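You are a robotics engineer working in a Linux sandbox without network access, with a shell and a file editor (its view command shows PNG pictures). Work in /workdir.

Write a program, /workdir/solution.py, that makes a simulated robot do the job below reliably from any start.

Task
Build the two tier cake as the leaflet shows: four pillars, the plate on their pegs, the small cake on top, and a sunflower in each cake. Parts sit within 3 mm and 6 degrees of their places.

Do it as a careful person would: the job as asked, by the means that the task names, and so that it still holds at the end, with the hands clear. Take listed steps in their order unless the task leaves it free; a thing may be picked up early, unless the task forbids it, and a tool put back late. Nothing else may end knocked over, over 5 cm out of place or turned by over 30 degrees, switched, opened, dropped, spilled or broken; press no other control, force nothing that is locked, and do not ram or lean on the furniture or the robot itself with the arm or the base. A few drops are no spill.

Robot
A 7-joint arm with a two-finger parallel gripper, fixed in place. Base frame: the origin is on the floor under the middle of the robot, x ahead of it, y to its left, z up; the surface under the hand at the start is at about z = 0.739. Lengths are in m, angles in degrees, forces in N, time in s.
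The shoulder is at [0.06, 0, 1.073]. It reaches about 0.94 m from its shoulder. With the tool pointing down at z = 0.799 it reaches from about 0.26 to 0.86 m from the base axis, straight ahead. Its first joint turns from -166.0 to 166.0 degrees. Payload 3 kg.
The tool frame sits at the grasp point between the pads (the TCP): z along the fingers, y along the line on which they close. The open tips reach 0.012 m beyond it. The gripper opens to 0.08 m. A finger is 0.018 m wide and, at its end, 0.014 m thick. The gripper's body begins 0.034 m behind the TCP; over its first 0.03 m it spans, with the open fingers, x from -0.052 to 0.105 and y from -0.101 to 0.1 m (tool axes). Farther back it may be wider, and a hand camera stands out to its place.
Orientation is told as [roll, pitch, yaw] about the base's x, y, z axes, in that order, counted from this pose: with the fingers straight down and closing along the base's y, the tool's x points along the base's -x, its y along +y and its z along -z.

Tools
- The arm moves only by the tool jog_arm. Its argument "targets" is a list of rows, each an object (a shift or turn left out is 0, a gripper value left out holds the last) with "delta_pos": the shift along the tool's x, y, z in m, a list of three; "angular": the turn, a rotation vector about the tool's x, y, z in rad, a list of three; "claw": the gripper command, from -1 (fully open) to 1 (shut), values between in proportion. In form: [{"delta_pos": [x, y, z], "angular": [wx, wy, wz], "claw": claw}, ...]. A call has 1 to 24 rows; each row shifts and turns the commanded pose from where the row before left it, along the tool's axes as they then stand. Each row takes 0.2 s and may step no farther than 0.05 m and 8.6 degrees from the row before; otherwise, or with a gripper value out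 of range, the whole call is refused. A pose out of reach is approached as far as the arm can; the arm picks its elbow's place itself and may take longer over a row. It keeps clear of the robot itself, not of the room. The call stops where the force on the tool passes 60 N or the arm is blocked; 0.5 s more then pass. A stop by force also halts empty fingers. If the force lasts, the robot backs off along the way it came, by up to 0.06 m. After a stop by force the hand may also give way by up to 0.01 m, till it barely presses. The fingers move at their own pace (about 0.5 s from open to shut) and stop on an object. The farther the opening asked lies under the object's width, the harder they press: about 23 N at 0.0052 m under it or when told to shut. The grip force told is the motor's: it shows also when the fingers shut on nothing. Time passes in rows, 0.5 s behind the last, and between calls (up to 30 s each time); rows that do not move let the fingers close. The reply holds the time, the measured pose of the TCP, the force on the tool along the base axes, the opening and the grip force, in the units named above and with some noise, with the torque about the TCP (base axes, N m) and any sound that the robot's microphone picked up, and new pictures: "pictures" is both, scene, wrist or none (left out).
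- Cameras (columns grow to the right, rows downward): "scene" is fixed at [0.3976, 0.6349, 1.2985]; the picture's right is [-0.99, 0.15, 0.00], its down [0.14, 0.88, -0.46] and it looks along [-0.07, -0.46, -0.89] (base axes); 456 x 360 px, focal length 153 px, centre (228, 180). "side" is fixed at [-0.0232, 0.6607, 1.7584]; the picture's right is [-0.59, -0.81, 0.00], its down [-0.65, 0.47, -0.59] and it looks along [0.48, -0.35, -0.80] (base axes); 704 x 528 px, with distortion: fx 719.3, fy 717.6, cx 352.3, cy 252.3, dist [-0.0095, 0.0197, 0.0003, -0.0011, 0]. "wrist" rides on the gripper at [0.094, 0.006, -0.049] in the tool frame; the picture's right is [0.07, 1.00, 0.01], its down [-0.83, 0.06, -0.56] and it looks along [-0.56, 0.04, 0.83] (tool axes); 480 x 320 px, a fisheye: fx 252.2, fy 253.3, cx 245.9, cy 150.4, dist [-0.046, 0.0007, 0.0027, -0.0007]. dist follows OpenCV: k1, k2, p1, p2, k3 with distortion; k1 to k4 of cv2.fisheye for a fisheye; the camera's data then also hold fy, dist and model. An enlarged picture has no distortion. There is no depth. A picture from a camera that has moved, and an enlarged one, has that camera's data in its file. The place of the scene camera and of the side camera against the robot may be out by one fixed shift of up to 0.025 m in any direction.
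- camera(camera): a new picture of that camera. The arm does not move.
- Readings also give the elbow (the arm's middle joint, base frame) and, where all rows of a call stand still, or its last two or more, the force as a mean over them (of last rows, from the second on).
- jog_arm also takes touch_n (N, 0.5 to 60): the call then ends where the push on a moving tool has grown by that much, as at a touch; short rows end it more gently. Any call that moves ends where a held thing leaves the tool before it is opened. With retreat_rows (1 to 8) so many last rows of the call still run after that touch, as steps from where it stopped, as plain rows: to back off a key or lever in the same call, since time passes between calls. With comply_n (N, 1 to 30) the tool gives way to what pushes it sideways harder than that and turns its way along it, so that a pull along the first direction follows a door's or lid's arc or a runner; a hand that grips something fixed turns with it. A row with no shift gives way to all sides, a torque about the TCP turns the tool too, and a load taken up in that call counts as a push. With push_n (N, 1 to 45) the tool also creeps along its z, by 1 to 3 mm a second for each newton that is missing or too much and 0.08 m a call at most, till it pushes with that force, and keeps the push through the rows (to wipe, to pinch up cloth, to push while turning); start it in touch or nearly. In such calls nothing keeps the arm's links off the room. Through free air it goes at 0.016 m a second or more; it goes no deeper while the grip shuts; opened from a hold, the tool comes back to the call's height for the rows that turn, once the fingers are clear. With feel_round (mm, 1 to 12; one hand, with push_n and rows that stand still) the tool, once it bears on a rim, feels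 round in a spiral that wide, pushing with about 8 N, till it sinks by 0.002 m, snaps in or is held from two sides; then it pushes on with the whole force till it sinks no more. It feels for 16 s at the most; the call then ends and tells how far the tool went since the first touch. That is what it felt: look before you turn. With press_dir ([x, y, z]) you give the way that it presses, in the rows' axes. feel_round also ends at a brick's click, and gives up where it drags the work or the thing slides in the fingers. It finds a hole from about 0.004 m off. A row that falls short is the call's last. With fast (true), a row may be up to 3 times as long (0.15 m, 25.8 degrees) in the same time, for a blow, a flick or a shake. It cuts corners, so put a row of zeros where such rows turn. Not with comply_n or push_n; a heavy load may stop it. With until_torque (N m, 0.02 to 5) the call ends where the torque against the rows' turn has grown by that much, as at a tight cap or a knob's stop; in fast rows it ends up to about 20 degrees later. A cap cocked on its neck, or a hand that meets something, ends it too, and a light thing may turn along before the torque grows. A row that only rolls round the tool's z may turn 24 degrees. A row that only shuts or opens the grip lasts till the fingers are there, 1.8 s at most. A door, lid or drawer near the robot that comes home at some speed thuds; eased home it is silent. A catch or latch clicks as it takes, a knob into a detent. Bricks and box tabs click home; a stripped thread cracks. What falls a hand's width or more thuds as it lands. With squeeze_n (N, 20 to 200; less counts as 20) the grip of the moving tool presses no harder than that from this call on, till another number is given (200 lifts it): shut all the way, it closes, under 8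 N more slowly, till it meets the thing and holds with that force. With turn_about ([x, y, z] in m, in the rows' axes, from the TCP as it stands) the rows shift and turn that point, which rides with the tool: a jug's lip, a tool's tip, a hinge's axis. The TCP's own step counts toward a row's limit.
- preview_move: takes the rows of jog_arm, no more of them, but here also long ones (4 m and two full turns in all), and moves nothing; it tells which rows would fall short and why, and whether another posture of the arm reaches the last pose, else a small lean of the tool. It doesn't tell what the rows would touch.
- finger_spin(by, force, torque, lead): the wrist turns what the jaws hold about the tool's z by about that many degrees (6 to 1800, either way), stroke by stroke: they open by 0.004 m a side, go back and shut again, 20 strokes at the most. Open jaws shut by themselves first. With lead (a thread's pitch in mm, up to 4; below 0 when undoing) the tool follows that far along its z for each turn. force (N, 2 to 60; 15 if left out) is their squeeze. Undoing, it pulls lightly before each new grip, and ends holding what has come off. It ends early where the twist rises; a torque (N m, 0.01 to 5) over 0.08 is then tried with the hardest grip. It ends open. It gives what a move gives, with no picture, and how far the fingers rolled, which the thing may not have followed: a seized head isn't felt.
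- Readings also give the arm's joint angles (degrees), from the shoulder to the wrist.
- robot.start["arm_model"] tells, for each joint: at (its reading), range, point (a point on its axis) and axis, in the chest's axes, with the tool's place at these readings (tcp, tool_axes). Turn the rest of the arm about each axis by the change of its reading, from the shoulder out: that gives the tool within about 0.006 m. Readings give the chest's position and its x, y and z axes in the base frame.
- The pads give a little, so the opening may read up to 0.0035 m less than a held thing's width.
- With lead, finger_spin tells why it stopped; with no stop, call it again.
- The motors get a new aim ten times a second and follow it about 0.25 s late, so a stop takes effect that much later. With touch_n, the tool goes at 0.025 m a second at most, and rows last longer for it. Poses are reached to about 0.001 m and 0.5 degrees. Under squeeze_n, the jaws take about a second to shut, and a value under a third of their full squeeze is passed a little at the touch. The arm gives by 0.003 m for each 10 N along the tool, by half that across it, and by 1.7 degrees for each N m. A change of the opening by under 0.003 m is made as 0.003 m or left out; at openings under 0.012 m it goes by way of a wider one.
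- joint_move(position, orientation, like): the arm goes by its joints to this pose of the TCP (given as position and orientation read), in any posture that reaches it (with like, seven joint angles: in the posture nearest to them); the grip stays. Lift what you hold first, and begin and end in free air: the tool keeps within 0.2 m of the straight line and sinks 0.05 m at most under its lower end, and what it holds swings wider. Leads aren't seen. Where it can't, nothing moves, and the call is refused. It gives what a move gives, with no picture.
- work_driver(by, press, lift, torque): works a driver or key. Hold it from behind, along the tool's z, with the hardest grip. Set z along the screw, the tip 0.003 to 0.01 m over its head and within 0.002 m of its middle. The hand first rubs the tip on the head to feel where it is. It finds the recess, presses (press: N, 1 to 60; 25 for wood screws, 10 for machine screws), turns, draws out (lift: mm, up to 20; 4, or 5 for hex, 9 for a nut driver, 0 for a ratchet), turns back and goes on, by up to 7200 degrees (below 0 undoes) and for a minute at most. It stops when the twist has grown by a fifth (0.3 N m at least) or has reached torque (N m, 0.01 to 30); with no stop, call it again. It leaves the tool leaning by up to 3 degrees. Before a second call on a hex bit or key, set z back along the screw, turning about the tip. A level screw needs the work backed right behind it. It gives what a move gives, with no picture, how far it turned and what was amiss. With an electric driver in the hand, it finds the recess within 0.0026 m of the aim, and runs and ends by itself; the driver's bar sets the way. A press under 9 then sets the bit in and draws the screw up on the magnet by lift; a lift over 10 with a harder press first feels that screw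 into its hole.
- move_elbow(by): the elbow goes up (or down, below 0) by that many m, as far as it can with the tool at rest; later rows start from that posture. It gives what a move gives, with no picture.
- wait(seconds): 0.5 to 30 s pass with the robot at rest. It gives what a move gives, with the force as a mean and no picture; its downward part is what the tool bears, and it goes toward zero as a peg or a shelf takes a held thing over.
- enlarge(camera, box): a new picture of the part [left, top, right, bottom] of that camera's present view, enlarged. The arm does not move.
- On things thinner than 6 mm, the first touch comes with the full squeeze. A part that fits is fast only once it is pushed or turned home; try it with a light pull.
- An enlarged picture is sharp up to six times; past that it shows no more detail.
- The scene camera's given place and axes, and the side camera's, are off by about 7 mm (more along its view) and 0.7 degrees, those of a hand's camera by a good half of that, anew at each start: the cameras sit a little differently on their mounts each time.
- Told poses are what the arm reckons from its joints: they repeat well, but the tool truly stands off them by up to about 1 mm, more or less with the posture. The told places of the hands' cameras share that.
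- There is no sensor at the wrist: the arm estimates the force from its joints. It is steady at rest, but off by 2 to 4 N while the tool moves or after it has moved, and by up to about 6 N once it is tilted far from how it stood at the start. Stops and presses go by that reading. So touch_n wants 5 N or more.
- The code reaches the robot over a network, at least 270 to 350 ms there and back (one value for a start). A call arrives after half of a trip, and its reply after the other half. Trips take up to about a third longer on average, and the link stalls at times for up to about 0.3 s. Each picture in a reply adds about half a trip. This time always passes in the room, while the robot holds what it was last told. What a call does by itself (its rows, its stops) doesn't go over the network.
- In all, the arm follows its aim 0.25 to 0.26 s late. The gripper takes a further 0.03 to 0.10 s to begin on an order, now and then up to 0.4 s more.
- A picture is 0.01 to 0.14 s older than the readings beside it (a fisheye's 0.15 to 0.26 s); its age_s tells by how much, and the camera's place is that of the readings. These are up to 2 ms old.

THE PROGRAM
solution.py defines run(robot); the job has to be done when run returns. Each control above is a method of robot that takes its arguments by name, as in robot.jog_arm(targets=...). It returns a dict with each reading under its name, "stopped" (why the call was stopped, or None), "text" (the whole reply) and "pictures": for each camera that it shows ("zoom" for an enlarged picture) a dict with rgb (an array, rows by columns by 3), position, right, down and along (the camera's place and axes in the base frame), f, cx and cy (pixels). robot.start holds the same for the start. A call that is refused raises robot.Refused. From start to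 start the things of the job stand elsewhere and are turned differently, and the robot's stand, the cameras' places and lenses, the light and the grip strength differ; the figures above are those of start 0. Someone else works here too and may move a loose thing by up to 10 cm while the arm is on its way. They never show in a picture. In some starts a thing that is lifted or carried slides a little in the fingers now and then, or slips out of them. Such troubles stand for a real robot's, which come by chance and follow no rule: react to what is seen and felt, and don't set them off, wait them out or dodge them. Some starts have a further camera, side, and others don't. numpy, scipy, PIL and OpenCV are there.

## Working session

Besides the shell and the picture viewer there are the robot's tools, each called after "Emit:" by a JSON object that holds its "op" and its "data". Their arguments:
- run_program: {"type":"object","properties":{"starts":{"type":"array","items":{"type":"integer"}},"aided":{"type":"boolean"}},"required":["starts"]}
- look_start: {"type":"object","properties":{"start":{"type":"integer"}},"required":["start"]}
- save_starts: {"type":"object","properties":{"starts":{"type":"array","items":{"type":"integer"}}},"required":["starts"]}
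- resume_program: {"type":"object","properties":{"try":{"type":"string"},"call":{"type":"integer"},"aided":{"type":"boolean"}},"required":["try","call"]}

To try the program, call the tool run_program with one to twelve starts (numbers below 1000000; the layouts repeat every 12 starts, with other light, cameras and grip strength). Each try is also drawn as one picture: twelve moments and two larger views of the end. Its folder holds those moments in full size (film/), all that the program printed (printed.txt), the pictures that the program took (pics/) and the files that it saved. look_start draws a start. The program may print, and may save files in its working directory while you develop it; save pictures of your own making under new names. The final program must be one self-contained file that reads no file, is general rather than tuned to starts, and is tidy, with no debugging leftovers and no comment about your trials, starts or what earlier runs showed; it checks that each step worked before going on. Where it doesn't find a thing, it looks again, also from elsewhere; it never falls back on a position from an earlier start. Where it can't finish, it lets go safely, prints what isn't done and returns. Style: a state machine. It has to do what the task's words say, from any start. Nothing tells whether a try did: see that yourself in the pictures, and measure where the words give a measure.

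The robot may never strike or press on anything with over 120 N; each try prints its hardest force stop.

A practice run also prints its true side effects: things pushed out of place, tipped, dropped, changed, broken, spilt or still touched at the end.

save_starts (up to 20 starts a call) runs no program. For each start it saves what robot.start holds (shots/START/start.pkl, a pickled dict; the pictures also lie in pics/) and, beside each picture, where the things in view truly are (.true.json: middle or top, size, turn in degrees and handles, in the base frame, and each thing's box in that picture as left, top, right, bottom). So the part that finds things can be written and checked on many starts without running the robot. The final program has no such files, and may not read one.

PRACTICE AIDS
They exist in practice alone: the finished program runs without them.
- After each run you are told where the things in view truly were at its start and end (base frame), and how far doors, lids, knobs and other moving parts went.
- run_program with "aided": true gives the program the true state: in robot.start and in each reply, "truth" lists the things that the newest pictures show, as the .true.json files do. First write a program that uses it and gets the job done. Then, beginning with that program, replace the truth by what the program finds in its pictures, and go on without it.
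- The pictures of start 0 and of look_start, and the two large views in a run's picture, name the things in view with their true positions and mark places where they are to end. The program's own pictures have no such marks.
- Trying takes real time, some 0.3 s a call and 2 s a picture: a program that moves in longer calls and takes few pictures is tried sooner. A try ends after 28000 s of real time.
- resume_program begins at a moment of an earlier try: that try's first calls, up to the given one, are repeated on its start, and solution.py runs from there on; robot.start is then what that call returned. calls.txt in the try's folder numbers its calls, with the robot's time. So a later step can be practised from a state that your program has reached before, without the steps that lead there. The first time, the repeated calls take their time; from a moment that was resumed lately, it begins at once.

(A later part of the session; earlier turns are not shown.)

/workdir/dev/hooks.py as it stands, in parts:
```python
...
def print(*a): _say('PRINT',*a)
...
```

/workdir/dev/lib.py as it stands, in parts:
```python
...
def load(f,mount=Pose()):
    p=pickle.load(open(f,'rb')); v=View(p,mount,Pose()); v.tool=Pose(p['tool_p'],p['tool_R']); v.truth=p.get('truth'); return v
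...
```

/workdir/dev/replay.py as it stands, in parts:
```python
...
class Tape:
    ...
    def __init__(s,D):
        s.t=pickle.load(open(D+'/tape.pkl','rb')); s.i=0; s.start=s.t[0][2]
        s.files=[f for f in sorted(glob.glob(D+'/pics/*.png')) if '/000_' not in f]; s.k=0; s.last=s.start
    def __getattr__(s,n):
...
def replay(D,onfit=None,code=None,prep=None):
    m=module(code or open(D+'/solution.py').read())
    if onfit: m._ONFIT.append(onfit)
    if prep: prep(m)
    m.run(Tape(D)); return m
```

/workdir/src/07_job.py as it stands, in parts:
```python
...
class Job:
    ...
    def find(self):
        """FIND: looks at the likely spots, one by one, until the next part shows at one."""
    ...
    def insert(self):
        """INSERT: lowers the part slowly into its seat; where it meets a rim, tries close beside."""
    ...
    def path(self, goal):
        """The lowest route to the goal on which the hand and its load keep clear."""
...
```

Emit:
{"op": "run_program", "data": {"starts": [60,61,62,63,64,65,66,67,68,69,70,71], "aided": true}}

```text
start 60: the program ran to its end; ended at 814 s after 461 calls; force stops 0; side effects: none; picture: runs/032_start60/film.png
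truly, at the start (base frame, m): large lemon ring cake middle [0.454, 0.202, 0.789], turned -96.0 degrees; white cake pillar middle [0.306, 0.417, 0.796], turned 109.0 degrees; white cake pillar middle [0.358, 0.433, 0.796], turned -37.0 degrees; white cake pillar middle [0.41, 0.448, 0.796], turned -4.0 degrees; white cake pillar middle [0.462, 0.464, 0.796], turned 155.0 degrees; sunflower pick middle [0.585, 0.542, 0.766], turned 171.0 degrees; white separator plate middle [0.575, -0.087, 0.759], turned -82.0 degrees; red velvet top tier middle [0.386, -0.138, 0.797], turned 104.0 degrees; sunflower pick middle [0.571, 0.72, 0.766], turned -130.0 degrees; pillar block middle [0.384, 0.441, 0.759], turned -73.0 degrees; flower block middle [0.447, 0.612, 0.759], turned -89.0 degrees
truly, at the end (base frame, m): large lemon ring cake middle [0.454, 0.202, 0.789], turned -96.0 degrees; white cake pillar middle [0.504, 0.243, 0.855], turned 72.0 degrees; white cake pillar middle [0.413, 0.253, 0.855], turned -59.0 degrees; white cake pillar middle [0.495, 0.151, 0.855], turned -24.0 degrees; white cake pillar middle [0.403, 0.161, 0.855], turned 132.0 degrees; sunflower pick middle [0.454, 0.202, 0.83], turned 128.0 degrees; white separator plate middle [0.454, 0.203, 0.919], turned -96.0 degrees; red velvet top tier middle [0.453, 0.204, 0.935], turned 165.0 degrees; sunflower pick middle [0.454, 0.203, 0.957], turned 27.0 degrees

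start 61: the program ran to its end; ended at 1609 s after 950 calls; force stops 0; side effects: none; picture: runs/032_start61/film.png
truly, at the start (base frame, m): large lemon ring cake middle [0.258, 0.486, 0.792], turned -120.0 degrees; white cake pillar middle [0.016, 0.559, 0.799], turned 161.0 degrees; white cake pillar middle [0.043, 0.603, 0.799], turned -120.0 degrees; white cake pillar middle [0.071, 0.647, 0.799], turned 130.0 degrees; white cake pillar middle [0.098, 0.691, 0.799], turned 61.0 degrees; sunflower pick middle [-0.081, 0.785, 0.771], turned 35.0 degrees; white separator plate middle [0.593, 0.377, 0.764], turned -36.0 degrees; red velvet top tier middle [0.416, 0.163, 0.801], turned 147.0 degrees; sunflower pick middle [0.218, 0.854, 0.771], turned 47.0 degrees; pillar block middle [0.057, 0.625, 0.764], turned -32.0 degrees
truly, at the end (base frame, m): large lemon ring cake middle [0.258, 0.486, 0.792], turned -120.0 degrees; white cake pillar middle [0.242, 0.546, 0.855], turned 146.0 degrees; white cake pillar middle [0.198, 0.471, 0.855], turned -135.0 degrees; white cake pillar middle [0.317, 0.503, 0.855], turned 103.0 degrees; white cake pillar middle [0.274, 0.427, 0.855], turned 32.0 degrees; sunflower pick middle [0.258, 0.487, 0.832], turned 32.0 degrees; white separator plate middle [0.258, 0.487, 0.915], turned -30.0 degrees; red velvet top tier middle [0.259, 0.486, 0.931], turned -173.0 degrees; sunflower pick middle [0.218, 0.854, 0.771], turned 47.0 degrees

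start 62: the program ran to its end; ended at 771 s after 458 calls; force stops 0; side effects: none; picture: runs/032_start62/film.png
truly, at the start (base frame, m): large lemon ring cake middle [0.326, 0.396, 0.785], turned -67.0 degrees; white cake pillar middle [0.163, 0.547, 0.792], turned 34.0 degrees; white cake pillar middle [0.21, 0.573, 0.792], turned -147.0 degrees; white cake pillar middle [0.256, 0.6, 0.792], turned -168.0 degrees; white cake pillar middle [0.303, 0.626, 0.792], turned 162.0 degrees; sunflower pick middle [-0.034, 0.696, 0.762], turned 100.0 degrees; white separator plate middle [0.664, 0.132, 0.755], turned -113.0 degrees; red velvet top tier middle [0.47, 0.007, 0.793], turned -146.0 degrees; sunflower pick middle [0.07, 0.779, 0.762], turned 13.0 degrees; pillar block middle [0.233, 0.587, 0.755], turned -60.0 degrees; flower block middle [0.095, 0.652, 0.755], turned -52.0 degrees
truly, at the end (base frame, m): large lemon ring cake middle [0.326, 0.396, 0.785], turned -67.0 degrees; white cake pillar middle [0.35, 0.456, 0.85], turned 14.0 degrees; white cake pillar middle [0.266, 0.42, 0.85], turned -170.0 degrees; white cake pillar middle [0.386, 0.372, 0.85], turned 155.0 degrees; white cake pillar middle [0.302, 0.336, 0.85], turned 141.0 degrees; sunflower pick middle [0.326, 0.396, 0.825], turned 61.0 degrees; white separator plate middle [0.326, 0.397, 0.913], turned -67.0 degrees; red velvet top tier middle [0.327, 0.397, 0.929], turned -96.0 degrees; sunflower pick middle [0.327, 0.396, 0.95], turned -22.0 degrees

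start 63: the program ran to its end; ended at 796 s after 458 calls; force stops 0; side effects: none; picture: runs/032_start63/film.png
truly, at the start (base frame, m): large lemon ring cake middle [0.509, 0.147, 0.794], turned -76.0 degrees; white cake pillar middle [0.459, 0.395, 0.801], turned 86.0 degrees; white cake pillar middle [0.512, 0.399, 0.801], turned 40.0 degrees; white cake pillar middle [0.564, 0.404, 0.801], turned -35.0 degrees; white cake pillar middle [0.617, 0.408, 0.801], turned -79.0 degrees; sunflower pick middle [0.422, 0.501, 0.772], turned 175.0 degrees; white separator plate middle [0.621, -0.211, 0.765], turned 88.0 degrees; red velvet top tier middle [0.422, -0.186, 0.804], turned 169.0 degrees; sunflower pick middle [0.691, 0.61, 0.772], turned -104.0 degrees; pillar block middle [0.538, 0.401, 0.765], turned -85.0 degrees
truly, at the end (base frame, m): large lemon ring cake middle [0.509, 0.147, 0.794], turned -76.0 degrees; white cake pillar middle [0.541, 0.202, 0.859], turned 70.0 degrees; white cake pillar middle [0.454, 0.18, 0.859], turned 23.0 degrees; white cake pillar middle [0.563, 0.114, 0.859], turned -64.0 degrees; white cake pillar middle [0.476, 0.093, 0.859], turned -109.0 degrees; sunflower pick middle [0.509, 0.148, 0.835], turned -122.0 degrees; white separator plate middle [0.509, 0.148, 0.921], turned 104.0 degrees; red velvet top tier middle [0.509, 0.147, 0.938], turned -137.0 degrees; sunflower pick middle [0.508, 0.148, 0.958], turned 49.0 degrees

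start 64: the program ran to its end; ended at 887 s after 525 calls; force stops 0; side effects: none; picture: runs/032_start64/film.png
truly, at the start (base frame, m): large lemon ring cake middle [0.342, 0.462, 0.779], turned -9.0 degrees; white cake pillar middle [0.063, 0.554, 0.786], turned -100.0 degrees; white cake pillar middle [0.102, 0.587, 0.786], turned -93.0 degrees; white cake pillar middle [0.142, 0.62, 0.786], turned -42.0 degrees; white cake pillar middle [0.181, 0.653, 0.786], turned 56.0 degrees; sunflower pick middle [-0.078, 0.668, 0.757], turned 119.0 degrees; white separator plate middle [0.629, 0.292, 0.75], turned -54.0 degrees; red velvet top tier middle [0.505, 0.143, 0.788], turned -23.0 degrees; sunflower pick middle [0.095, 0.822, 0.757], turned 95.0 degrees
truly, at the end (base frame, m): large lemon ring cake middle [0.343, 0.461, 0.779], turned -9.0 degrees; white cake pillar middle [0.393, 0.497, 0.842], turned -141.0 degrees; white cake pillar middle [0.307, 0.512, 0.842], turned -117.0 degrees; white cake pillar middle [0.379, 0.411, 0.842], turned -83.0 degrees; white cake pillar middle [0.292, 0.426, 0.842], turned 44.0 degrees; sunflower pick middle [0.343, 0.461, 0.818], turned 89.0 degrees; white separator plate middle [0.343, 0.461, 0.901], turned -10.0 degrees; red velvet top tier middle [0.341, 0.463, 0.917], turned 15.0 degrees; sunflower pick middle [0.343, 0.462, 0.937], turned 16.0 degrees

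start 65: the program ran to its end; ended at 1199 s after 699 calls; force stops 0; side effects: tc flower0 was dropped, not set down; picture: runs/032_start65/film.png
truly, at the start (base frame, m): large lemon ring cake middle [0.56, 0.161, 0.785], turned -82.0 degrees; white cake pillar middle [0.422, 0.411, 0.792], turned -175.0 degrees; white cake pillar middle [0.47, 0.39, 0.792], turned 141.0 degrees; white cake pillar middle [0.518, 0.369, 0.792], turned -17.0 degrees; white cake pillar middle [0.566, 0.348, 0.792], turned 94.0 degrees; sunflower pick middle [0.484, 0.63, 0.763], turned -163.0 degrees; white separator plate middle [0.608, -0.203, 0.756], turned 174.0 degrees; red velvet top tier middle [0.374, -0.219, 0.795], turned -65.0 degrees; sunflower pick middle [0.686, 0.495, 0.763], turned 14.0 degrees; pillar block middle [0.494, 0.38, 0.757], turned -114.0 degrees; flower block middle [0.524, 0.537, 0.757], turned -71.0 degrees
truly, at the end (base frame, m): large lemon ring cake middle [0.56, 0.161, 0.785], turned -82.0 degrees; white cake pillar middle [0.598, 0.211, 0.849], turned 172.0 degrees; white cake pillar middle [0.51, 0.199, 0.849], turned 118.0 degrees; white cake pillar middle [0.61, 0.123, 0.849], turned -113.0 degrees; white cake pillar middle [0.522, 0.111, 0.849], turned -47.0 degrees; sunflower pick middle [0.561, 0.161, 0.825], turned 104.0 degrees; white separator plate middle [0.56, 0.161, 0.91], turned -172.0 degrees; red velvet top tier middle [0.561, 0.16, 0.926], turned -13.0 degrees; sunflower pick middle [0.561, 0.161, 0.947], turned -52.0 degrees

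start 66: the program ran to its end; ended at 749 s after 448 calls; force stops 0; side effects: none; picture: runs/032_start66/film.png
truly, at the start (base frame, m): large lemon ring cake middle [0.436, 0.236, 0.782], turned -172.0 degrees; white cake pillar middle [0.415, 0.485, 0.789], turned -175.0 degrees; white cake pillar middle [0.467, 0.491, 0.789], turned 3.0 degrees; white cake pillar middle [0.519, 0.497, 0.789], turned 46.0 degrees; white cake pillar middle [0.571, 0.502, 0.789], turned 15.0 degrees; sunflower pick middle [0.4, 0.672, 0.76], turned 160.0 degrees; white separator plate middle [0.549, -0.029, 0.753], turned 33.0 degrees; red velvet top tier middle [0.396, -0.114, 0.792], turned 161.0 degrees; sunflower pick middle [0.597, 0.667, 0.754], turned -124.0 degrees; round riser middle [0.382, -0.126, 0.749], turned -103.0 degrees
truly, at the end (base frame, m): large lemon ring cake middle [0.436, 0.236, 0.782], turned -172.0 degrees; white cake pillar middle [0.473, 0.287, 0.846], turned 167.0 degrees; white cake pillar middle [0.385, 0.274, 0.846], turned -1.0 degrees; white cake pillar middle [0.486, 0.199, 0.846], turned 24.0 degrees; white cake pillar middle [0.398, 0.186, 0.846], turned -3.0 degrees; sunflower pick middle [0.436, 0.237, 0.822], turned 140.0 degrees; white separator plate middle [0.436, 0.236, 0.907], turned -82.0 degrees; red velvet top tier middle [0.436, 0.235, 0.923], turned -150.0 degrees; sunflower pick middle [0.436, 0.236, 0.944], turned 103.0 degrees

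start 67: the program ran to its end; ended at 1486 s after 886 calls; force stops 0; side effects: none; picture: runs/032_start67/film.png
truly, at the start (base frame, m): large lemon ring cake middle [0.566, -0.349, 0.788], turned -128.0 degrees; white cake pillar middle [0.647, -0.092, 0.795], turned -64.0 degrees; white cake pillar middle [0.686, -0.131, 0.795], turned 144.0 degrees; white cake pillar middle [0.725, -0.169, 0.795], turned 120.0 degrees; white cake pillar middle [0.764, -0.208, 0.795], turned 52.0 degrees; sunflower pick middle [0.812, 0.024, 0.765], turned 153.0 degrees; white separator plate middle [0.37, -0.57, 0.758], turned -139.0 degrees; red velvet top tier middle [0.23, -0.453, 0.796], turned -80.0 degrees; sunflower pick middle [0.942, -0.121, 0.765], turned 17.0 degrees; flower block middle [0.756, -0.059, 0.758], turned -138.0 degrees; pillar block middle [0.705, -0.15, 0.758], turned -135.0 degrees
truly, at the end (base frame, m): large lemon ring cake middle [0.566, -0.349, 0.788], turned -128.0 degrees; white cake pillar middle [0.631, -0.342, 0.855], turned -70.0 degrees; white cake pillar middle [0.558, -0.284, 0.855], turned 135.0 degrees; white cake pillar middle [0.574, -0.415, 0.855], turned 37.0 degrees; white cake pillar middle [0.501, -0.358, 0.855], turned 32.0 degrees; sunflower pick middle [0.566, -0.349, 0.83], turned 107.0 degrees; white separator plate middle [0.566, -0.35, 0.919], turned -128.0 degrees; red velvet top tier middle [0.565, -0.349, 0.936], turned -31.0 degrees; sunflower pick middle [1.022, -0.133, 0.759], turned 30.0 degrees

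start 68: the program ran to its end; ended at 777 s after 457 calls; force stops 0; side effects: none; picture: runs/032_start68/film.png
truly, at the start (base frame, m): large lemon ring cake middle [0.514, 0.272, 0.792], turned -135.0 degrees; white cake pillar middle [0.293, 0.404, 0.799], turned -131.0 degrees; white cake pillar middle [0.333, 0.437, 0.799], turned 141.0 degrees; white cake pillar middle [0.372, 0.47, 0.799], turned 125.0 degrees; white cake pillar middle [0.412, 0.503, 0.799], turned 166.0 degrees; sunflower pick middle [0.171, 0.545, 0.775], turned 42.0 degrees; white separator plate middle [0.792, 0.126, 0.764], turned -57.0 degrees; red velvet top tier middle [0.598, 0.046, 0.802], turned 180.0 degrees; sunflower pick middle [0.493, 0.665, 0.771], turned -103.0 degrees; flower block middle [0.197, 0.519, 0.764], turned -19.0 degrees; pillar block middle [0.353, 0.453, 0.764], turned -50.0 degrees
truly, at the end (base frame, m): large lemon ring cake middle [0.513, 0.273, 0.792], turned -135.0 degrees; white cake pillar middle [0.575, 0.272, 0.855], turned -162.0 degrees; white cake pillar middle [0.513, 0.335, 0.855], turned 122.0 degrees; white cake pillar middle [0.513, 0.211, 0.855], turned 92.0 degrees; white cake pillar middle [0.451, 0.272, 0.855], turned 152.0 degrees; sunflower pick middle [0.513, 0.273, 0.832], turned -13.0 degrees; white separator plate middle [0.513, 0.273, 0.916], turned -45.0 degrees; red velvet top tier middle [0.513, 0.274, 0.931], turned -172.0 degrees; sunflower pick middle [0.513, 0.273, 0.952], turned -102.0 degrees

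start 69: the program ran to its end; ended at 1712 s after 1010 calls; force stops 0; side effects: none; picture: runs/032_start69/film.png
truly, at the start (base frame, m): large lemon ring cake middle [0.595, 0.14, 0.784], turned -98.0 degrees; white cake pillar middle [0.393, 0.366, 0.79], turned -67.0 degrees; white cake pillar middle [0.443, 0.359, 0.79], turned -132.0 degrees; white cake pillar middle [0.494, 0.351, 0.79], turned 30.0 degrees; white cake pillar middle [0.544, 0.344, 0.79], turned -17.0 degrees; sunflower pick middle [0.376, 0.477, 0.762], turned -104.0 degrees; white separator plate middle [0.636, -0.138, 0.755], turned -81.0 degrees; red velvet top tier middle [0.446, -0.283, 0.794], turned -56.0 degrees; sunflower pick middle [0.695, 0.58, 0.762], turned -8.0 degrees; pillar block middle [0.468, 0.355, 0.756], turned -98.0 degrees
truly, at the end (base frame, m): large lemon ring cake middle [0.595, 0.14, 0.784], turned -98.0 degrees; white cake pillar middle [0.643, 0.177, 0.846], turned -89.0 degrees; white cake pillar middle [0.557, 0.189, 0.846], turned -147.0 degrees; white cake pillar middle [0.632, 0.092, 0.846], turned -53.0 degrees; white cake pillar middle [0.546, 0.103, 0.846], turned -45.0 degrees; sunflower pick middle [0.595, 0.141, 0.823], turned -138.0 degrees; white separator plate middle [0.594, 0.14, 0.906], turned -98.0 degrees; red velvet top tier middle [0.594, 0.141, 0.921], turned -13.0 degrees; sunflower pick middle [0.695, 0.58, 0.762], turned -8.0 degrees; pillar block middle [0.467, 0.356, 0.756], turned -98.0 degrees

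start 70: the program ran to its end; ended at 772 s after 457 calls; force stops 0; side effects: none; picture: runs/032_start70/film.png
truly, at the start (base frame, m): large lemon ring cake middle [0.577, 0.217, 0.786], turned -110.0 degrees; white cake pillar middle [0.467, 0.437, 0.793], turned 42.0 degrees; white cake pillar middle [0.52, 0.439, 0.793], turned 103.0 degrees; white cake pillar middle [0.573, 0.441, 0.793], turned 85.0 degrees; white cake pillar middle [0.627, 0.443, 0.793], turned -151.0 degrees; sunflower pick middle [0.481, 0.674, 0.764], turned 177.0 degrees; white separator plate middle [0.608, -0.085, 0.757], turned 100.0 degrees; red velvet top tier middle [0.42, -0.134, 0.794], turned 103.0 degrees; sunflower pick middle [0.692, 0.633, 0.764], turned 162.0 degrees; pillar block middle [0.547, 0.44, 0.757], turned -88.0 degrees
truly, at the end (base frame, m): large lemon ring cake middle [0.577, 0.217, 0.786], turned -110.0 degrees; white cake pillar middle [0.635, 0.244, 0.851], turned 24.0 degrees; white cake pillar middle [0.55, 0.275, 0.851], turned 99.0 degrees; white cake pillar middle [0.604, 0.159, 0.851], turned 54.0 degrees; white cake pillar middle [0.519, 0.19, 0.851], turned 177.0 degrees; sunflower pick middle [0.577, 0.217, 0.827], turned 174.0 degrees; white separator plate middle [0.577, 0.217, 0.914], turned 160.0 degrees; red velvet top tier middle [0.576, 0.219, 0.93], turned 151.0 degrees; sunflower pick middle [0.577, 0.217, 0.951], turned -24.0 degrees

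start 71: the program ran to its end; ended at 821 s after 461 calls; force stops 0; side effects: none; picture: runs/032_start71/film.png
truly, at the start (base frame, m): large lemon ring cake middle [0.525, 0.382, 0.791], turned 50.0 degrees; white cake pillar middle [0.334, 0.538, 0.798], turned -14.0 degrees; white cake pillar middle [0.372, 0.577, 0.798], turned 149.0 degrees; white cake pillar middle [0.41, 0.616, 0.798], turned 171.0 degrees; white cake pillar middle [0.448, 0.655, 0.798], turned -81.0 degrees; sunflower pick middle [0.19, 0.596, 0.773], turned 93.0 degrees; white separator plate middle [0.808, 0.196, 0.761], turned -56.0 degrees; red velvet top tier middle [0.682, 0.059, 0.799], turned -51.0 degrees; sunflower pick middle [0.363, 0.776, 0.768], turned 156.0 degrees; flower block middle [0.226, 0.589, 0.761], turned -30.0 degrees; pillar block middle [0.391, 0.597, 0.761], turned -44.0 degrees
truly, at the end (base frame, m): large lemon ring cake middle [0.525, 0.382, 0.791], turned 50.0 degrees; white cake pillar middle [0.59, 0.387, 0.858], turned -39.0 degrees; white cake pillar middle [0.52, 0.447, 0.858], turned 133.0 degrees; white cake pillar middle [0.53, 0.317, 0.858], turned 172.0 degrees; white cake pillar middle [0.46, 0.377, 0.858], turned -165.0 degrees; sunflower pick middle [0.526, 0.382, 0.833], turned 55.0 degrees; white separator plate middle [0.525, 0.381, 0.921], turned -41.0 degrees; red velvet top tier middle [0.524, 0.383, 0.938], turned -12.0 degrees; sunflower pick middle [0.526, 0.381, 0.959], turned -29.0 degrees
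```

```bash
cd /workdir && for s in 60 61 62 63 64 65 66 67 68 69 70 71; do echo "== $s"; grep -E "PRINT|CRASH" runs/032_start$s/log.txt | grep -v "done: [a-z]* [a-z]*$\|PRINT done" | cut -c1-130; done
```

```text
== 60
 813.4 PRINT the cake is built
== 61
 663.3 PRINT verify: the small cake does not sit in its place
 775.5 PRINT find: no small cake is in sight
 893.7 PRINT find: no small cake is in sight
1015.5 PRINT find: no small cake is in sight
1123.6 PRINT find: no small cake is in sight
1235.6 PRINT find: no small cake is in sight
1355.0 PRINT find: no small cake is in sight
1479.4 PRINT find: no small cake is in sight
1602.3 PRINT find: no small cake is in sight
1608.7 PRINT not done: small cake on the plate, sunflower in the small cake
== 62
 770.6 PRINT the cake is built
== 63
 795.7 PRINT the cake is built
== 64
 704.6 PRINT carry: the sunflower is not in the hand as it was
 709.6 PRINT carry: the sunflower is not in the hand as it was
 886.7 PRINT the cake is built
== 65
 177.9 PRINT carry: the arm was stopped: stopped in row 8: the held thing left the tool; the commanded pose is now the measured on
 254.8 PRINT the top of the large cake does not show as it should
 323.6 PRINT carry: the sunflower is not in the hand as it was
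 397.8 PRINT the top of the large cake does not show as it should
 656.3 PRINT insert: the pillar is not in the hand as it was
 763.3 PRINT find: no pillar is in sight
1198.7 PRINT the cake is built
== 66
 748.5 PRINT the cake is built
== 67
 709.7 PRINT pick: the fingers did not meet the sunflower
 787.2 PRINT the top of the large cake does not show as it should
 807.1 PRINT pick: the sunflower is out of reach
 880.4 PRINT the top of the large cake does not show as it should
 899.6 PRINT pick: the sunflower is out of reach
 973.8 PRINT the top of the large cake does not show as it should
 992.6 PRINT pick: the sunflower is out of reach
1069.0 PRINT the top of the large cake does not show as it should
1087.9 PRINT pick: the sunflower is out of reach
1162.6 PRINT the top of the large cake does not show as it should
1181.7 PRINT pick: the sunflower is out of reach
1254.8 PRINT the top of the large cake does not show as it should
1273.7 PRINT pick: the sunflower is out of reach
1357.5 PRINT the top of the large cake does not show as it should
1376.4 PRINT pick: the sunflower is out of reach
1458.7 PRINT the top of the large cake does not show as it should
1477.0 PRINT pick: the sunflower is out of reach
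1486.2 PRINT not done: sunflower in the small cake
== 68
 776.9 PRINT the cake is built
== 69
 542.5 PRINT pick: the arm was stopped: stopped in row 7: the held thing left the tool; the commanded pose is now the measured one
 784.4 PRINT insert: the small cake is not in the hand as it was
 859.7 PRINT the top of the large cake does not show as it should
 897.9 PRINT find: no small cake is in sight
 972.7 PRINT the top of the large cake does not show as it should
1002.2 PRINT find: no small cake is in sight
1082.0 PRINT the top of the large cake does not show as it should
1118.9 PRINT find: no small cake is in sight
1197.3 PRINT the top of the large cake does not show as it should
1235.6 PRINT find: no small cake is in sight
1316.9 PRINT the top of the large cake does not show as it should
1353.2 PRINT find: no small cake is in sight
1429.0 PRINT the top of the large cake does not show as it should
1464.7 PRINT find: no small cake is in sight
1548.2 PRINT the top of the large cake does not show as it should
1585.1 PRINT find: no small cake is in sight
1669.3 PRINT the top of the large cake does not show as it should
1705.2 PRINT find: no small cake is in sight
1712.0 PRINT not done: small cake on the plate, sunflower in the small cake
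== 70
 772.4 PRINT the cake is built
== 71
 821.2 PRINT the cake is built
```

```bash
cd /workdir && for s in 60 61 62 63 64 65 66 67 68 69 70 71; do echo -n "$s verify/cake: "; grep -A12 "STATE verify" runs/032_start$s/log.txt | grep -E "fit[0-9]+ (verify|locate)" | awk '{printf "%s%s",$5,($3=="verify"?"/":" ")}'; echo; done; tools/lg 032_start61 "STATE insert small" "PRINT verify" | grep -v "^ *[0-9.]* #.*\] F" | cut -c1-190; grep -E "^ *7[0-7][0-9]\.[0-9] +(fit|SPOTS small)" runs/032_start61/log.txt | cut -c1-170
```

```text
60 verify/cake: 0.94/0.77 0.71/0.75 0.82/0.81 0.78/0.79 0.90/0.80 0.96/0.03 0.87/0.47 0.90/0.43 
61 verify/cake: 0.99/0.76 0.77/0.88 0.84/0.83 0.74/0.85 0.83/0.83 0.95/0.04 0.67/0.47 
62 verify/cake: 0.98/0.76 0.74/0.84 0.88/0.83 0.87/0.85 0.93/0.82 0.97/0.03 0.87/0.50 0.97/0.45 
63 verify/cake: 0.99/0.78 0.87/0.87 0.91/0.86 0.80/0.88 0.88/0.86 0.98/0.02 0.87/0.51 0.99/0.45 
64 verify/cake: 0.99/0.80 0.83/0.88 0.88/0.86 0.83/0.85 0.90/0.84 0.99/0.02 0.80/0.49 0.99/0.44 
65 verify/cake: 0.92/0.78 0.69/0.86 0.84/0.83 0.70/0.81 0.88/0.79 0.94/0.03 0.87/0.46 0.94/0.42 
66 verify/cake: 0.97/0.77 0.80/0.82 0.86/0.80 0.82/0.82 0.93/0.81 0.98/0.03 0.85/0.48 0.95/0.44 
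67 verify/cake: 0.92/0.76 0.81/0.76 0.90/0.77 0.83/0.79 0.89/0.78 0.97/0.02 0.83/0.47 
68 verify/cake: 0.98/0.76 0.83/0.87 0.84/0.87 0.93/0.87 0.92/0.86 0.98/0.03 0.83/0.46 0.98/0.44 
69 verify/cake: 0.96/0.77 0.67/0.83 0.85/0.83 0.87/0.80 0.94/0.78 0.96/0.05 
70 verify/cake: 0.95/0.77 0.71/0.76 0.79/0.77 0.81/0.77 0.90/0.79 0.97/0.02 0.84/0.47 0.95/0.44 
71 verify/cake: 0.96/0.80 0.77/0.80 0.75/0.81 0.83/0.80 0.85/0.78 0.98/0.01 0.81/0.48 0.97/0.44 

 635.5 STATE insert small cake on the plate call 385
 637.8 true red velvet top tier [0.259 0.485 0.974] yaw 175.0 tilt 5 [0.938 1.009] |0.0425 2.8
 639.1 held [ -3.27 -25.95 36.73] axis [ 3.24 -10.35] tcp in part [-8.09 31.85 32.21] err 0.36 fit111 sq 0.172 q 0.62 6/7
 641.6 true red velvet top tier [0.259 0.485 0.965] yaw 174.0 tilt 4 [0.931 0.999]
 644.9 true red velvet top tier [0.258 0.484 0.964] yaw 174.0 tilt 4 [0.93 0.998]
 647.9 true red velvet top tier [0.259 0.485 0.962] yaw 174.0 tilt 4 [0.928 0.997] |0.0423 1.5
 649.2 held [ -3.09 -25.86 36.62] axis [ 2.85 -10.41] tcp in part [-8.15 31.76 32.07] err 0.36 fit118 sq 0.180 q 0.63 6/7
 649.2 STATE release small cake on the plate call 395
 651.9 true red velvet top tier [0.259 0.486 0.931] yaw -173.0 tilt 0 [0.904 0.959] |0.0583 0.0
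 655.9 STATE verify small cake on the plate call 398
 663.3 fit119 verify q 0.67 p [258.23 487.97 900.2 ] tilt [ 2.59 -3.67] hd 45.0 72.7:0.68/267 57.3:0.62/153 moved [-0.07 0.6 -3.29]
 663.3 fit120 locate_cake q 0.47 p [257.64 488.15 839.79] tilt [ 0.01 -0. ] hd 107.6 78.4:0.67/456 4.25:0.06/272 3.9:0.66/66 moved [-0.66 0.78 0. ]
 663.3 PRINT verify: the small cake does not sit in its place
 732.1   fit121 find_large_cake q 0.08 p [218.35 433.58 839.78] tilt [ 0. -0.] hd -0.0 78.4:0.08/123 moved [-33.65 -34.42  -0.  ]
 732.1   fit122 locate_cake q 0.23 p [219.47 436.1  839.78] tilt [-0.  0.] hd 101.4 78.4:0.34/125 4.25:0.11/102 3.9:0.11/33 moved [ 1.12  2.52 -0.  ]
 737.4   fit123 find_large_cake q 0.81 p [257.68 488.28 839.78] tilt [ 0. -0.] hd -0.0 78.4:0.81/220 moved [-0.62  0.91  0.  ]
 737.4   fit124 locate_cake q 0.58 p [257.69 488.28 839.79] tilt [ 0.01 -0.  ] hd 86.8 78.4:0.81/220 4.25:0.16/136 3.9:0.58/33 moved [ 0.01 -0.    0.  ]
 737.4   SPOTS small cake [[258, 488, 934], [345, 552, 777], [222, 600, 777]]
 757.1   fit125 inspect q 0.65 p [259.37 489.24 903.03] tilt [ 1.38 -2.32] hd -0.0 72.7:0.54/250 57.3:0.78/181 moved [  1.02   1.49 -31.08]
 757.1   fit126 inspect q 0.76 p [259.98 491.71 900.08] tilt [ 2.78 -2.23] hd 25.8 72.7:0.72/250 57.3:0.80/182 moved [ 0.62  2.47 -2.95]
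 757.1   fit127 inspect q 0.73 p [260.2  488.78 905.  ] tilt [ 2.04 -4.4 ] hd -0.8 72.7:0.68/249 57.3:0.78/182 moved [  1.85  -6.58 -30.11]
 757.1   fit128 inspect q 0.75 p [260.18 489.58 903.64] tilt [ 2.19 -3.91] hd 25.6 72.7:0.69/249 57.3:0.81/183 moved [-0.02  0.8  -1.36]
 766.2   fit129 inspect q 0.07 p [349.38 566.66 790.12] tilt [11.14  7.03] hd -0.9 72.7:0.03/282 57.3:0.12/192 moved [ 4.38 14.66 13.13]
 766.2   fit130 inspect q 0.08 p [350.74 569.4  787.02] tilt [15.17  4.09] hd 6.9 72.7:0.04/295 57.3:0.13/191 moved [ 1.37  2.73 -3.11]
 766.2   fit131 inspect q 0.13 p [332.4  549.07 807.24] tilt [ 7.5 44.5] hd -1.3 72.7:0.13/258 57.3:0.13/188 moved [-12.6  -10.54  29.24]
 766.2   fit132 inspect q 0.14 p [330.83 548.44 809.3 ] tilt [ 7.36 45.94] hd 9.5 72.7:0.14/258 57.3:0.14/187 moved [-1.58 -0.63  2.07]
 775.5   fit133 inspect q 0.06 p [214.09 624.2  775.04] tilt [22.98 -7.86] hd 0.9 72.7:0.02/368 57.3:0.12/178 moved [-7.91 24.2  -1.95]
 775.5   fit134 inspect q 0.09 p [210.66 622.56 776.22] tilt [21.44 -5.81] hd 27.8 72.7:0.06/340 57.3:0.16/178 moved [-3.42 -1.64  1.18]
 775.5   fit135 inspect q 0.14 p [213.51 606.8  786.27] tilt [-25.12  -4.  ] hd 0.2 72.7:0.08/257 57.3:0.23/187 moved [-8.49 -0.81  8.27]
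 775.5   fit136 inspect q 0.15 p [213.21 606.41 785.69] tilt [-25.52  -3.92] hd 24.2 72.7:0.09/257 57.3:0.24/189 moved [-0.3  -0.4  -0.57]
```

```bash
cd /workdir && cat tools/show.py
```

```text
# show.py run:fit,fit,... run:fit ...  -> /tmp/a.png
import sys; sys.path.insert(0,'/workdir/dev'); exec(open('/workdir/dev/lib.py').read())
from replay import *
ims=[]
for a in sys.argv[1:]:
    D,ns=a.split(':'); ns=[int(n) for n in ns.split(',')]
    def on(n,who,F,args,k):
        if n in ns:
            for v in args[3]: im=draw(v,F.traces); cv2.putText(im,f'{D} {n} {who} {F.quality:.2f}',(5,20),0,.6,(0,255,0),2); ims.append(im)
        if n>=max(ns): raise StopIteration
    replay('/workdir/runs/'+D,on)
n=min(4,len(ims)) if len(ims)!=6 else 3; sheet(ims,n,min(720,1520//n))
```

```bash
cd /workdir && time python tools/show.py 032_start61:119,126; tools/lg 032_start69 "STATE carry small" "PRINT insert" | cut -c1-170
```

```text
 746.2 STATE carry small cake on the plate call 440 |0.0443 5.8
 747.6 held [-0.52 28.78 36.01] axis [ 1.01 12.77] tcp in part [-32.12 -18.48 29.46] err 0.28 fit101 sq 0.123 q 0.90 6/7
 754.4 #444 24 [0.6055 0.057 1.0101] [13.3 1.0 -0.9] F [0.5 0.3 -3.7] gap 0.0443 6.1
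 754.4 true red velvet top tier [0.606 0.092 1.009] yaw -19.0 tilt 1 [0.98 1.038]
 756.6 #445 7 [0.6006 0.1553 1.0465] [12.7 1.0 7.0] F [0.1 0.2 -3.0] gap 0.0443 5.9
 756.6 true red velvet top tier [0.596 0.191 1.036] yaw -11.0 tilt 4 [1.003 1.069] |0.0446 6.7
 758.0 true red velvet top tier [0.595 0.191 1.031] yaw -11.0 tilt 9 [0.992 1.07]
 758.0 true red velvet top tier [0.595 0.191 1.029] yaw -10.0 tilt 11 [0.989 1.07]
 758.0 fit102 locate_cake q 0.77 p [594.61 140.69 830. ] tilt [ 0. -0.] hd 37.2 78.4:0.88/131 4.25:0.67/102 3.9:0.19/16 moved [ 0.15 -0.17 0. ]
 760.8 #448 7 [0.5991 0.1055 0.9967] [12.7 1.0 7.0] F [-0.8 0.9 -2.9] gap 0.0446 6.6
 760.8 true red velvet top tier [0.594 0.141 0.979] yaw -10.0 tilt 12 [0.937 1.02] |0.0446 6.8
 762.1 held [ 1.73 24.38 42.19] axis [ 4.8 17.72] tcp in part [-30.99 -21.16 33.14] err 0.32 fit109 sq 0.114 q 0.81 6/7
 762.1 STATE insert small cake on the plate call 450
 764.5 #451 4 [0.6015 0.1045 0.9686] [18.3 4.9 4.8] F [-0.8 1.3 -3.2] gap 0.0446 6.7
 764.5 true red velvet top tier [0.596 0.142 0.954] yaw -13.0 tilt 10 [0.91 0.998] |0.0446 7.0
 765.8 held [ 1.69 24.38 43.22] axis [ 4.3 18.27] tcp in part [-31.55 -21.46 33.82] err 0.29 fit116 sq 0.114 q 0.87 6/7
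 768.4 #454 5 t9 [0.6015 0.1049 0.9583] [18.6 4.3 4.9] F [0.1 2.2 -2.8] gap 0.0446 7.0
 768.4 true white cake pillar [0.631 0.09 0.846] yaw -53.0 tilt 2 [0.798 0.894]
 768.4 true white separator plate [0.594 0.138 0.906] yaw -98.0 tilt 0 [0.888 0.925]
 768.4 true red velvet top tier [0.597 0.143 0.942] yaw -13.0 tilt 8 [0.901 0.982]
 770.0 #455 4 [0.6018 0.1046 0.9598] [18.7 4.3 4.9] F [0.5 2.8 -3.0] gap 0.0439 5.1
 770.0 true red velvet top tier [0.597 0.143 0.938] yaw -13.0 tilt 7 [0.901 0.976]
 770.7 #456 4 [0.6022 0.1045 0.9599] [18.8 4.3 4.9] F [0.0 0.1 2.1] gap 0.0432 0.1 LEFT r1
 770.7 true red velvet top tier [0.594 0.142 0.922] yaw -13.0 tilt 0 [0.894 0.949] |0.0432 0.1 |0.0432 0.1
 775.0 #459 4 [0.6013 0.104 0.9586] [18.8 4.3 4.9] F [0.1 0.3 1.2] gap 0.0432 0.0
 776.6 #460 4 [0.6024 0.1046 0.9588] [18.8 4.3 4.9] F [0.3 0.4 1.8] gap 0.0432 0.1
 778.2 #461 4 [0.6019 0.1044 0.959] [18.8 4.3 4.9] F [0.5 1.3 2.2] gap 0.0432 0.0
 779.6 #462 3 t7 [0.6018 0.1042 0.9568] [18.8 4.3 4.9] F [0.1 1.3 2.5] gap 0.0432 0.0 |0.0432 0.2 |0.0432 0.1 |0.0432 0.1
 784.4 PRINT insert: the small cake is not in the hand as it wasTraceback (most recent call last):
  File "/workdir/tools/show.py", line 12, in <module>
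    n=min(4,len(ims)) if len(ims)!=6 else 3; sheet(ims,n,min(720,1520//n))
                                                                 ~~~~^^~
ZeroDivisionError: integer division or modulo by zero

real	0m19.084s
user	0m18.839s
sys	0m0.602s
```

View /tmp/a.png

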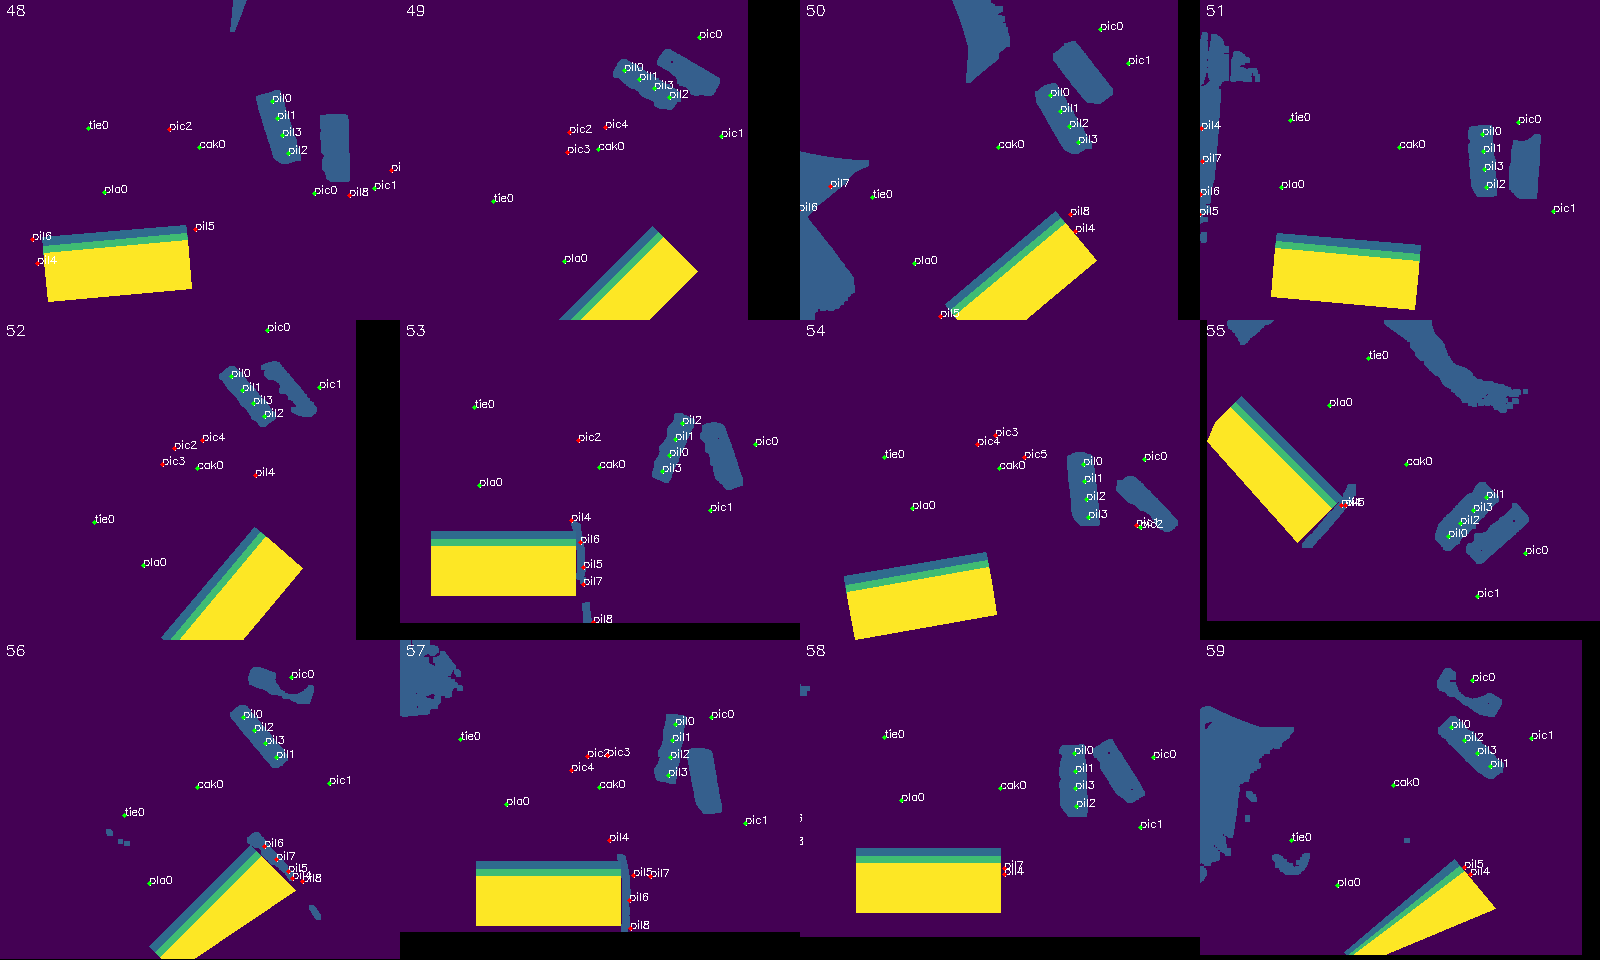

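```bash
cd /workdir && ls runs/032_start61/pics/*.png | wc -l; ls runs/032_start61/pics/*.png | sed -n '1,4p;98,104p' | xargs -n1 basename | tr '\n' ' '; ls runs/032_start61/pics/*.png | tail -3; ls runs/032_start61; python - <<'P'
import sys; sys.path.insert(0,'dev')
from replay import *
T=pickle.load(open('runs/032_start61/tape.pkl','rb')); print(sum(n in('camera','enlarge') for n,_,_ in T))
m=replay('runs/032_start61'); print('\n'.join(l[-200:] for l in m._LOG if 'PRINT' in l or 'CRASH' in l)[:1200])
P
df -h /workdir | tail -1
```

```text
255
000_scene.png 000_side.png 000_wrist.png 001_wrist.png 423_wrist.png 429_zoom.png 432_wrist.png 435_wrist.png 443_wrist.png 449_zoom.png 452_zoom.png runs/032_start61/pics/987_wrist.png
runs/032_start61/pics/992_zoom.png
runs/032_start61/pics/995_zoom.png
calls.txt
film
film.png
log.txt
pics
printed.txt
snap.pkl
solution.py
tape.pkl
252
 205.2 PRINT find: no sunflower is in sight
most recent call last):
  File "sol", line 1391, in run
  File "sol", line 943, in run
  File "sol", line 1370, in g
  File "sol", line 998, in sweep
  File "sol", line 785, in look
KeyError: 'wrist'

/dev/vda        252G  3.2G   79G   4% /
```

```bash
cd /workdir && sed -i "s|sorted(glob.glob(D+'/pics/\*.png'))|sorted(glob.glob(D+'/pics/*.png'),key=lambda f:int(f.split('/')[-1].split('_')[0]))|" dev/replay.py && rm /tmp/a.png && time python tools/show.py 032_start61:119,126
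```

```text
real	0m33.491s
user	0m33.362s
sys	0m0.862s
```

View /tmp/a.png

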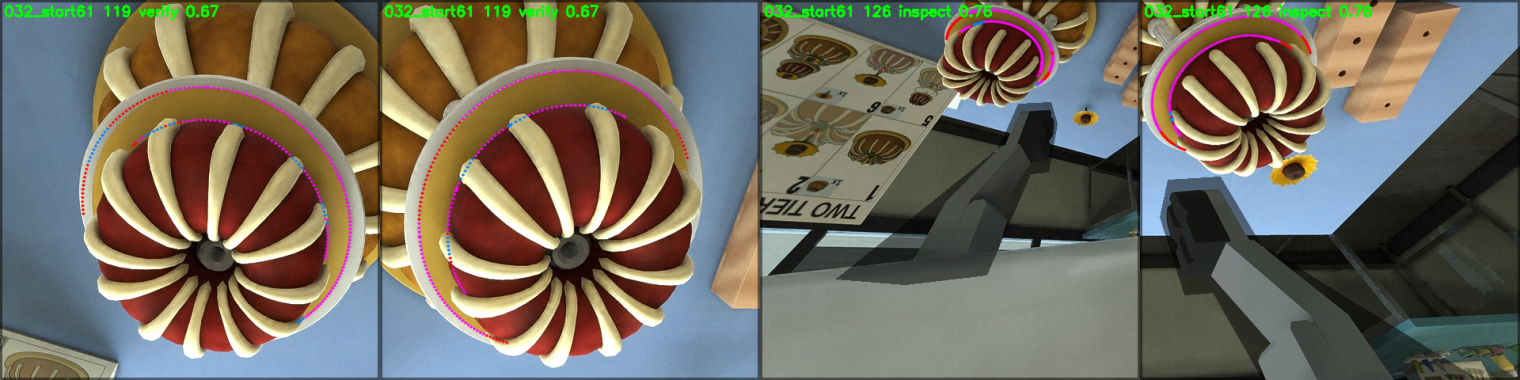

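```bash
cd /workdir && python - <<'P'
import pickle,re
for s in range(60,72):
    T=pickle.load(open(f'runs/032_start{s}/tape.pkl','rb')); o=[]
    for i,(n,k,r) in enumerate(T):
        for t in r.get('truth') or []:
            if t['name'].startswith('red') and t['tilt']==0 and (not o or o[-1][1]!=t['size']): o.append((i,t['size']))
    L=open(f'runs/032_start{s}/log.txt').read(); a=L.index('STATE pick small'); seg=L[a:L.find('STATE release',a)]
    print(s,o[:1],o[-2:],[m for m in re.findall(r'sq (\S+)',seg)][:4],re.findall(r'gap (\S+ \S+)',seg[seg.index('STATE carry'):])[0])
    m=re.search(r'verify q.*72\.7.*',L); print('      ',m and re.sub(r' +',' ',m.group(0))[:150])
P
```

```text
60 [(0, [0.15, 0.15, 0.058])] [(0, [0.15, 0.15, 0.058])] ['0.108', '0.093', '0.103', '0.102'] 0.048 5.3
       verify q 0.87 p [453.46 203.49 905.87] tilt [ 0.33 -0.37] hd 68.7 72.7:0.97/257 57.3:0.69/151 moved [-0.46 1.58 0.11]
61 [(0, [0.142, 0.142, 0.055])] [(0, [0.142, 0.142, 0.055])] ['0.173', '0.175', '0.172', '0.180'] 0.0425 2.7
       verify q 0.67 p [258.23 487.97 900.2 ] tilt [ 2.59 -3.67] hd 45.0 72.7:0.68/267 57.3:0.62/153 moved [-0.07 0.6 -3.29]
62 [(0, [0.148, 0.148, 0.058])] [(0, [0.148, 0.148, 0.058])] ['0.111', '0.112', '0.111', '0.113'] 0.0473 4.8
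       verify q 0.87 p [326.36 397.17 899.5 ] tilt [-0.23 0.23] hd 68.4 72.7:0.97/259 57.3:0.69/165 moved [0.18 0.76 0.14]
63 [(0, [0.147, 0.147, 0.057])] [(0, [0.147, 0.147, 0.057])] ['0.117', '0.128', '0.129', '0.128'] 0.0462 7.2
       verify q 0.87 p [509.25 146.45 909.23] tilt [-0.06 0.25] hd 59.4 72.7:0.98/257 57.3:0.68/168 moved [ 0.37 -0.66 0.5 ]
64 [(0, [0.142, 0.142, 0.055])] [(0, [0.142, 0.142, 0.055])] ['0.172', '0.162', '0.173', '0.164'] 0.0418 7.1
       verify q 0.80 p [340.82 462.52 889.35] tilt [-0.5 0.12] hd 65.8 72.7:0.93/259 57.3:0.59/171 moved [-2. 1.27 0.46]
65 [(0, [0.144, 0.144, 0.056])] [(0, [0.144, 0.144, 0.056])] ['0.054', '0.060', '0.061', '0.065'] 0.0488 5.6
       verify q 0.87 p [561.47 160.24 897.65] tilt [-0.07 0.24] hd 52.8 72.7:0.97/260 57.3:0.70/172 moved [ 1.04 -1.15 0.44]
66 [(0, [0.145, 0.145, 0.056])] [(0, [0.145, 0.145, 0.056])] ['0.102', '0.111', '0.112', '0.111'] 0.0462 5.1
       verify q 0.85 p [436.45 236.41 894.72] tilt [0.12 0.23] hd 53.2 72.7:0.98/259 57.3:0.63/169 moved [ 0.08 -1.64 0.01]
67 [(0, [0.152, 0.152, 0.059])] [(0, [0.152, 0.152, 0.059])] ['0.141', '0.142', '0.144', '0.146'] 0.0466 6.3
       verify q 0.83 p [ 565.25 -349.27 906.38] tilt [-0.45 -0.43] hd 66.7 72.7:0.96/258 57.3:0.61/165 moved [-0.43 0.04 0.22]
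68 [(0, [0.142, 0.142, 0.055])] [(0, [0.142, 0.142, 0.055])] ['0.075', '0.080', '0.079', '0.079'] 0.047 5.4
       verify q 0.83 p [512.81 273.76 903.48] tilt [0.01 0.25] hd 30.0 72.7:0.95/261 57.3:0.62/169 moved [0.75 0.17 0.28]
69 [(0, [0.141, 0.141, 0.055])] [(0, [0.141, 0.141, 0.055])] ['0.123', '0.114', '0.114'] 0.0443 5.8
       None
70 [(0, [0.147, 0.147, 0.057])] [(0, [0.147, 0.147, 0.057])] ['0.159', '0.158', '0.158', '0.147'] 0.0445 4.5
       verify q 0.84 p [577.33 217.79 899.06] tilt [ 1.1 -2.08] hd 55.0 72.7:0.91/262 57.3:0.69/167 moved [ 0.22 0.88 -1.56]
71 [(0, [0.151, 0.151, 0.058])] [(0, [0.151, 0.151, 0.058])] ['0.064', '0.024', '0.015', '0.093'] 0.0497 6.3
       verify q 0.81 p [524.85 383.12 908.8 ] tilt [-0.32 0.35] hd 64.8 72.7:0.93/254 57.3:0.60/165 moved [-0.82 1.01 0.27]
```

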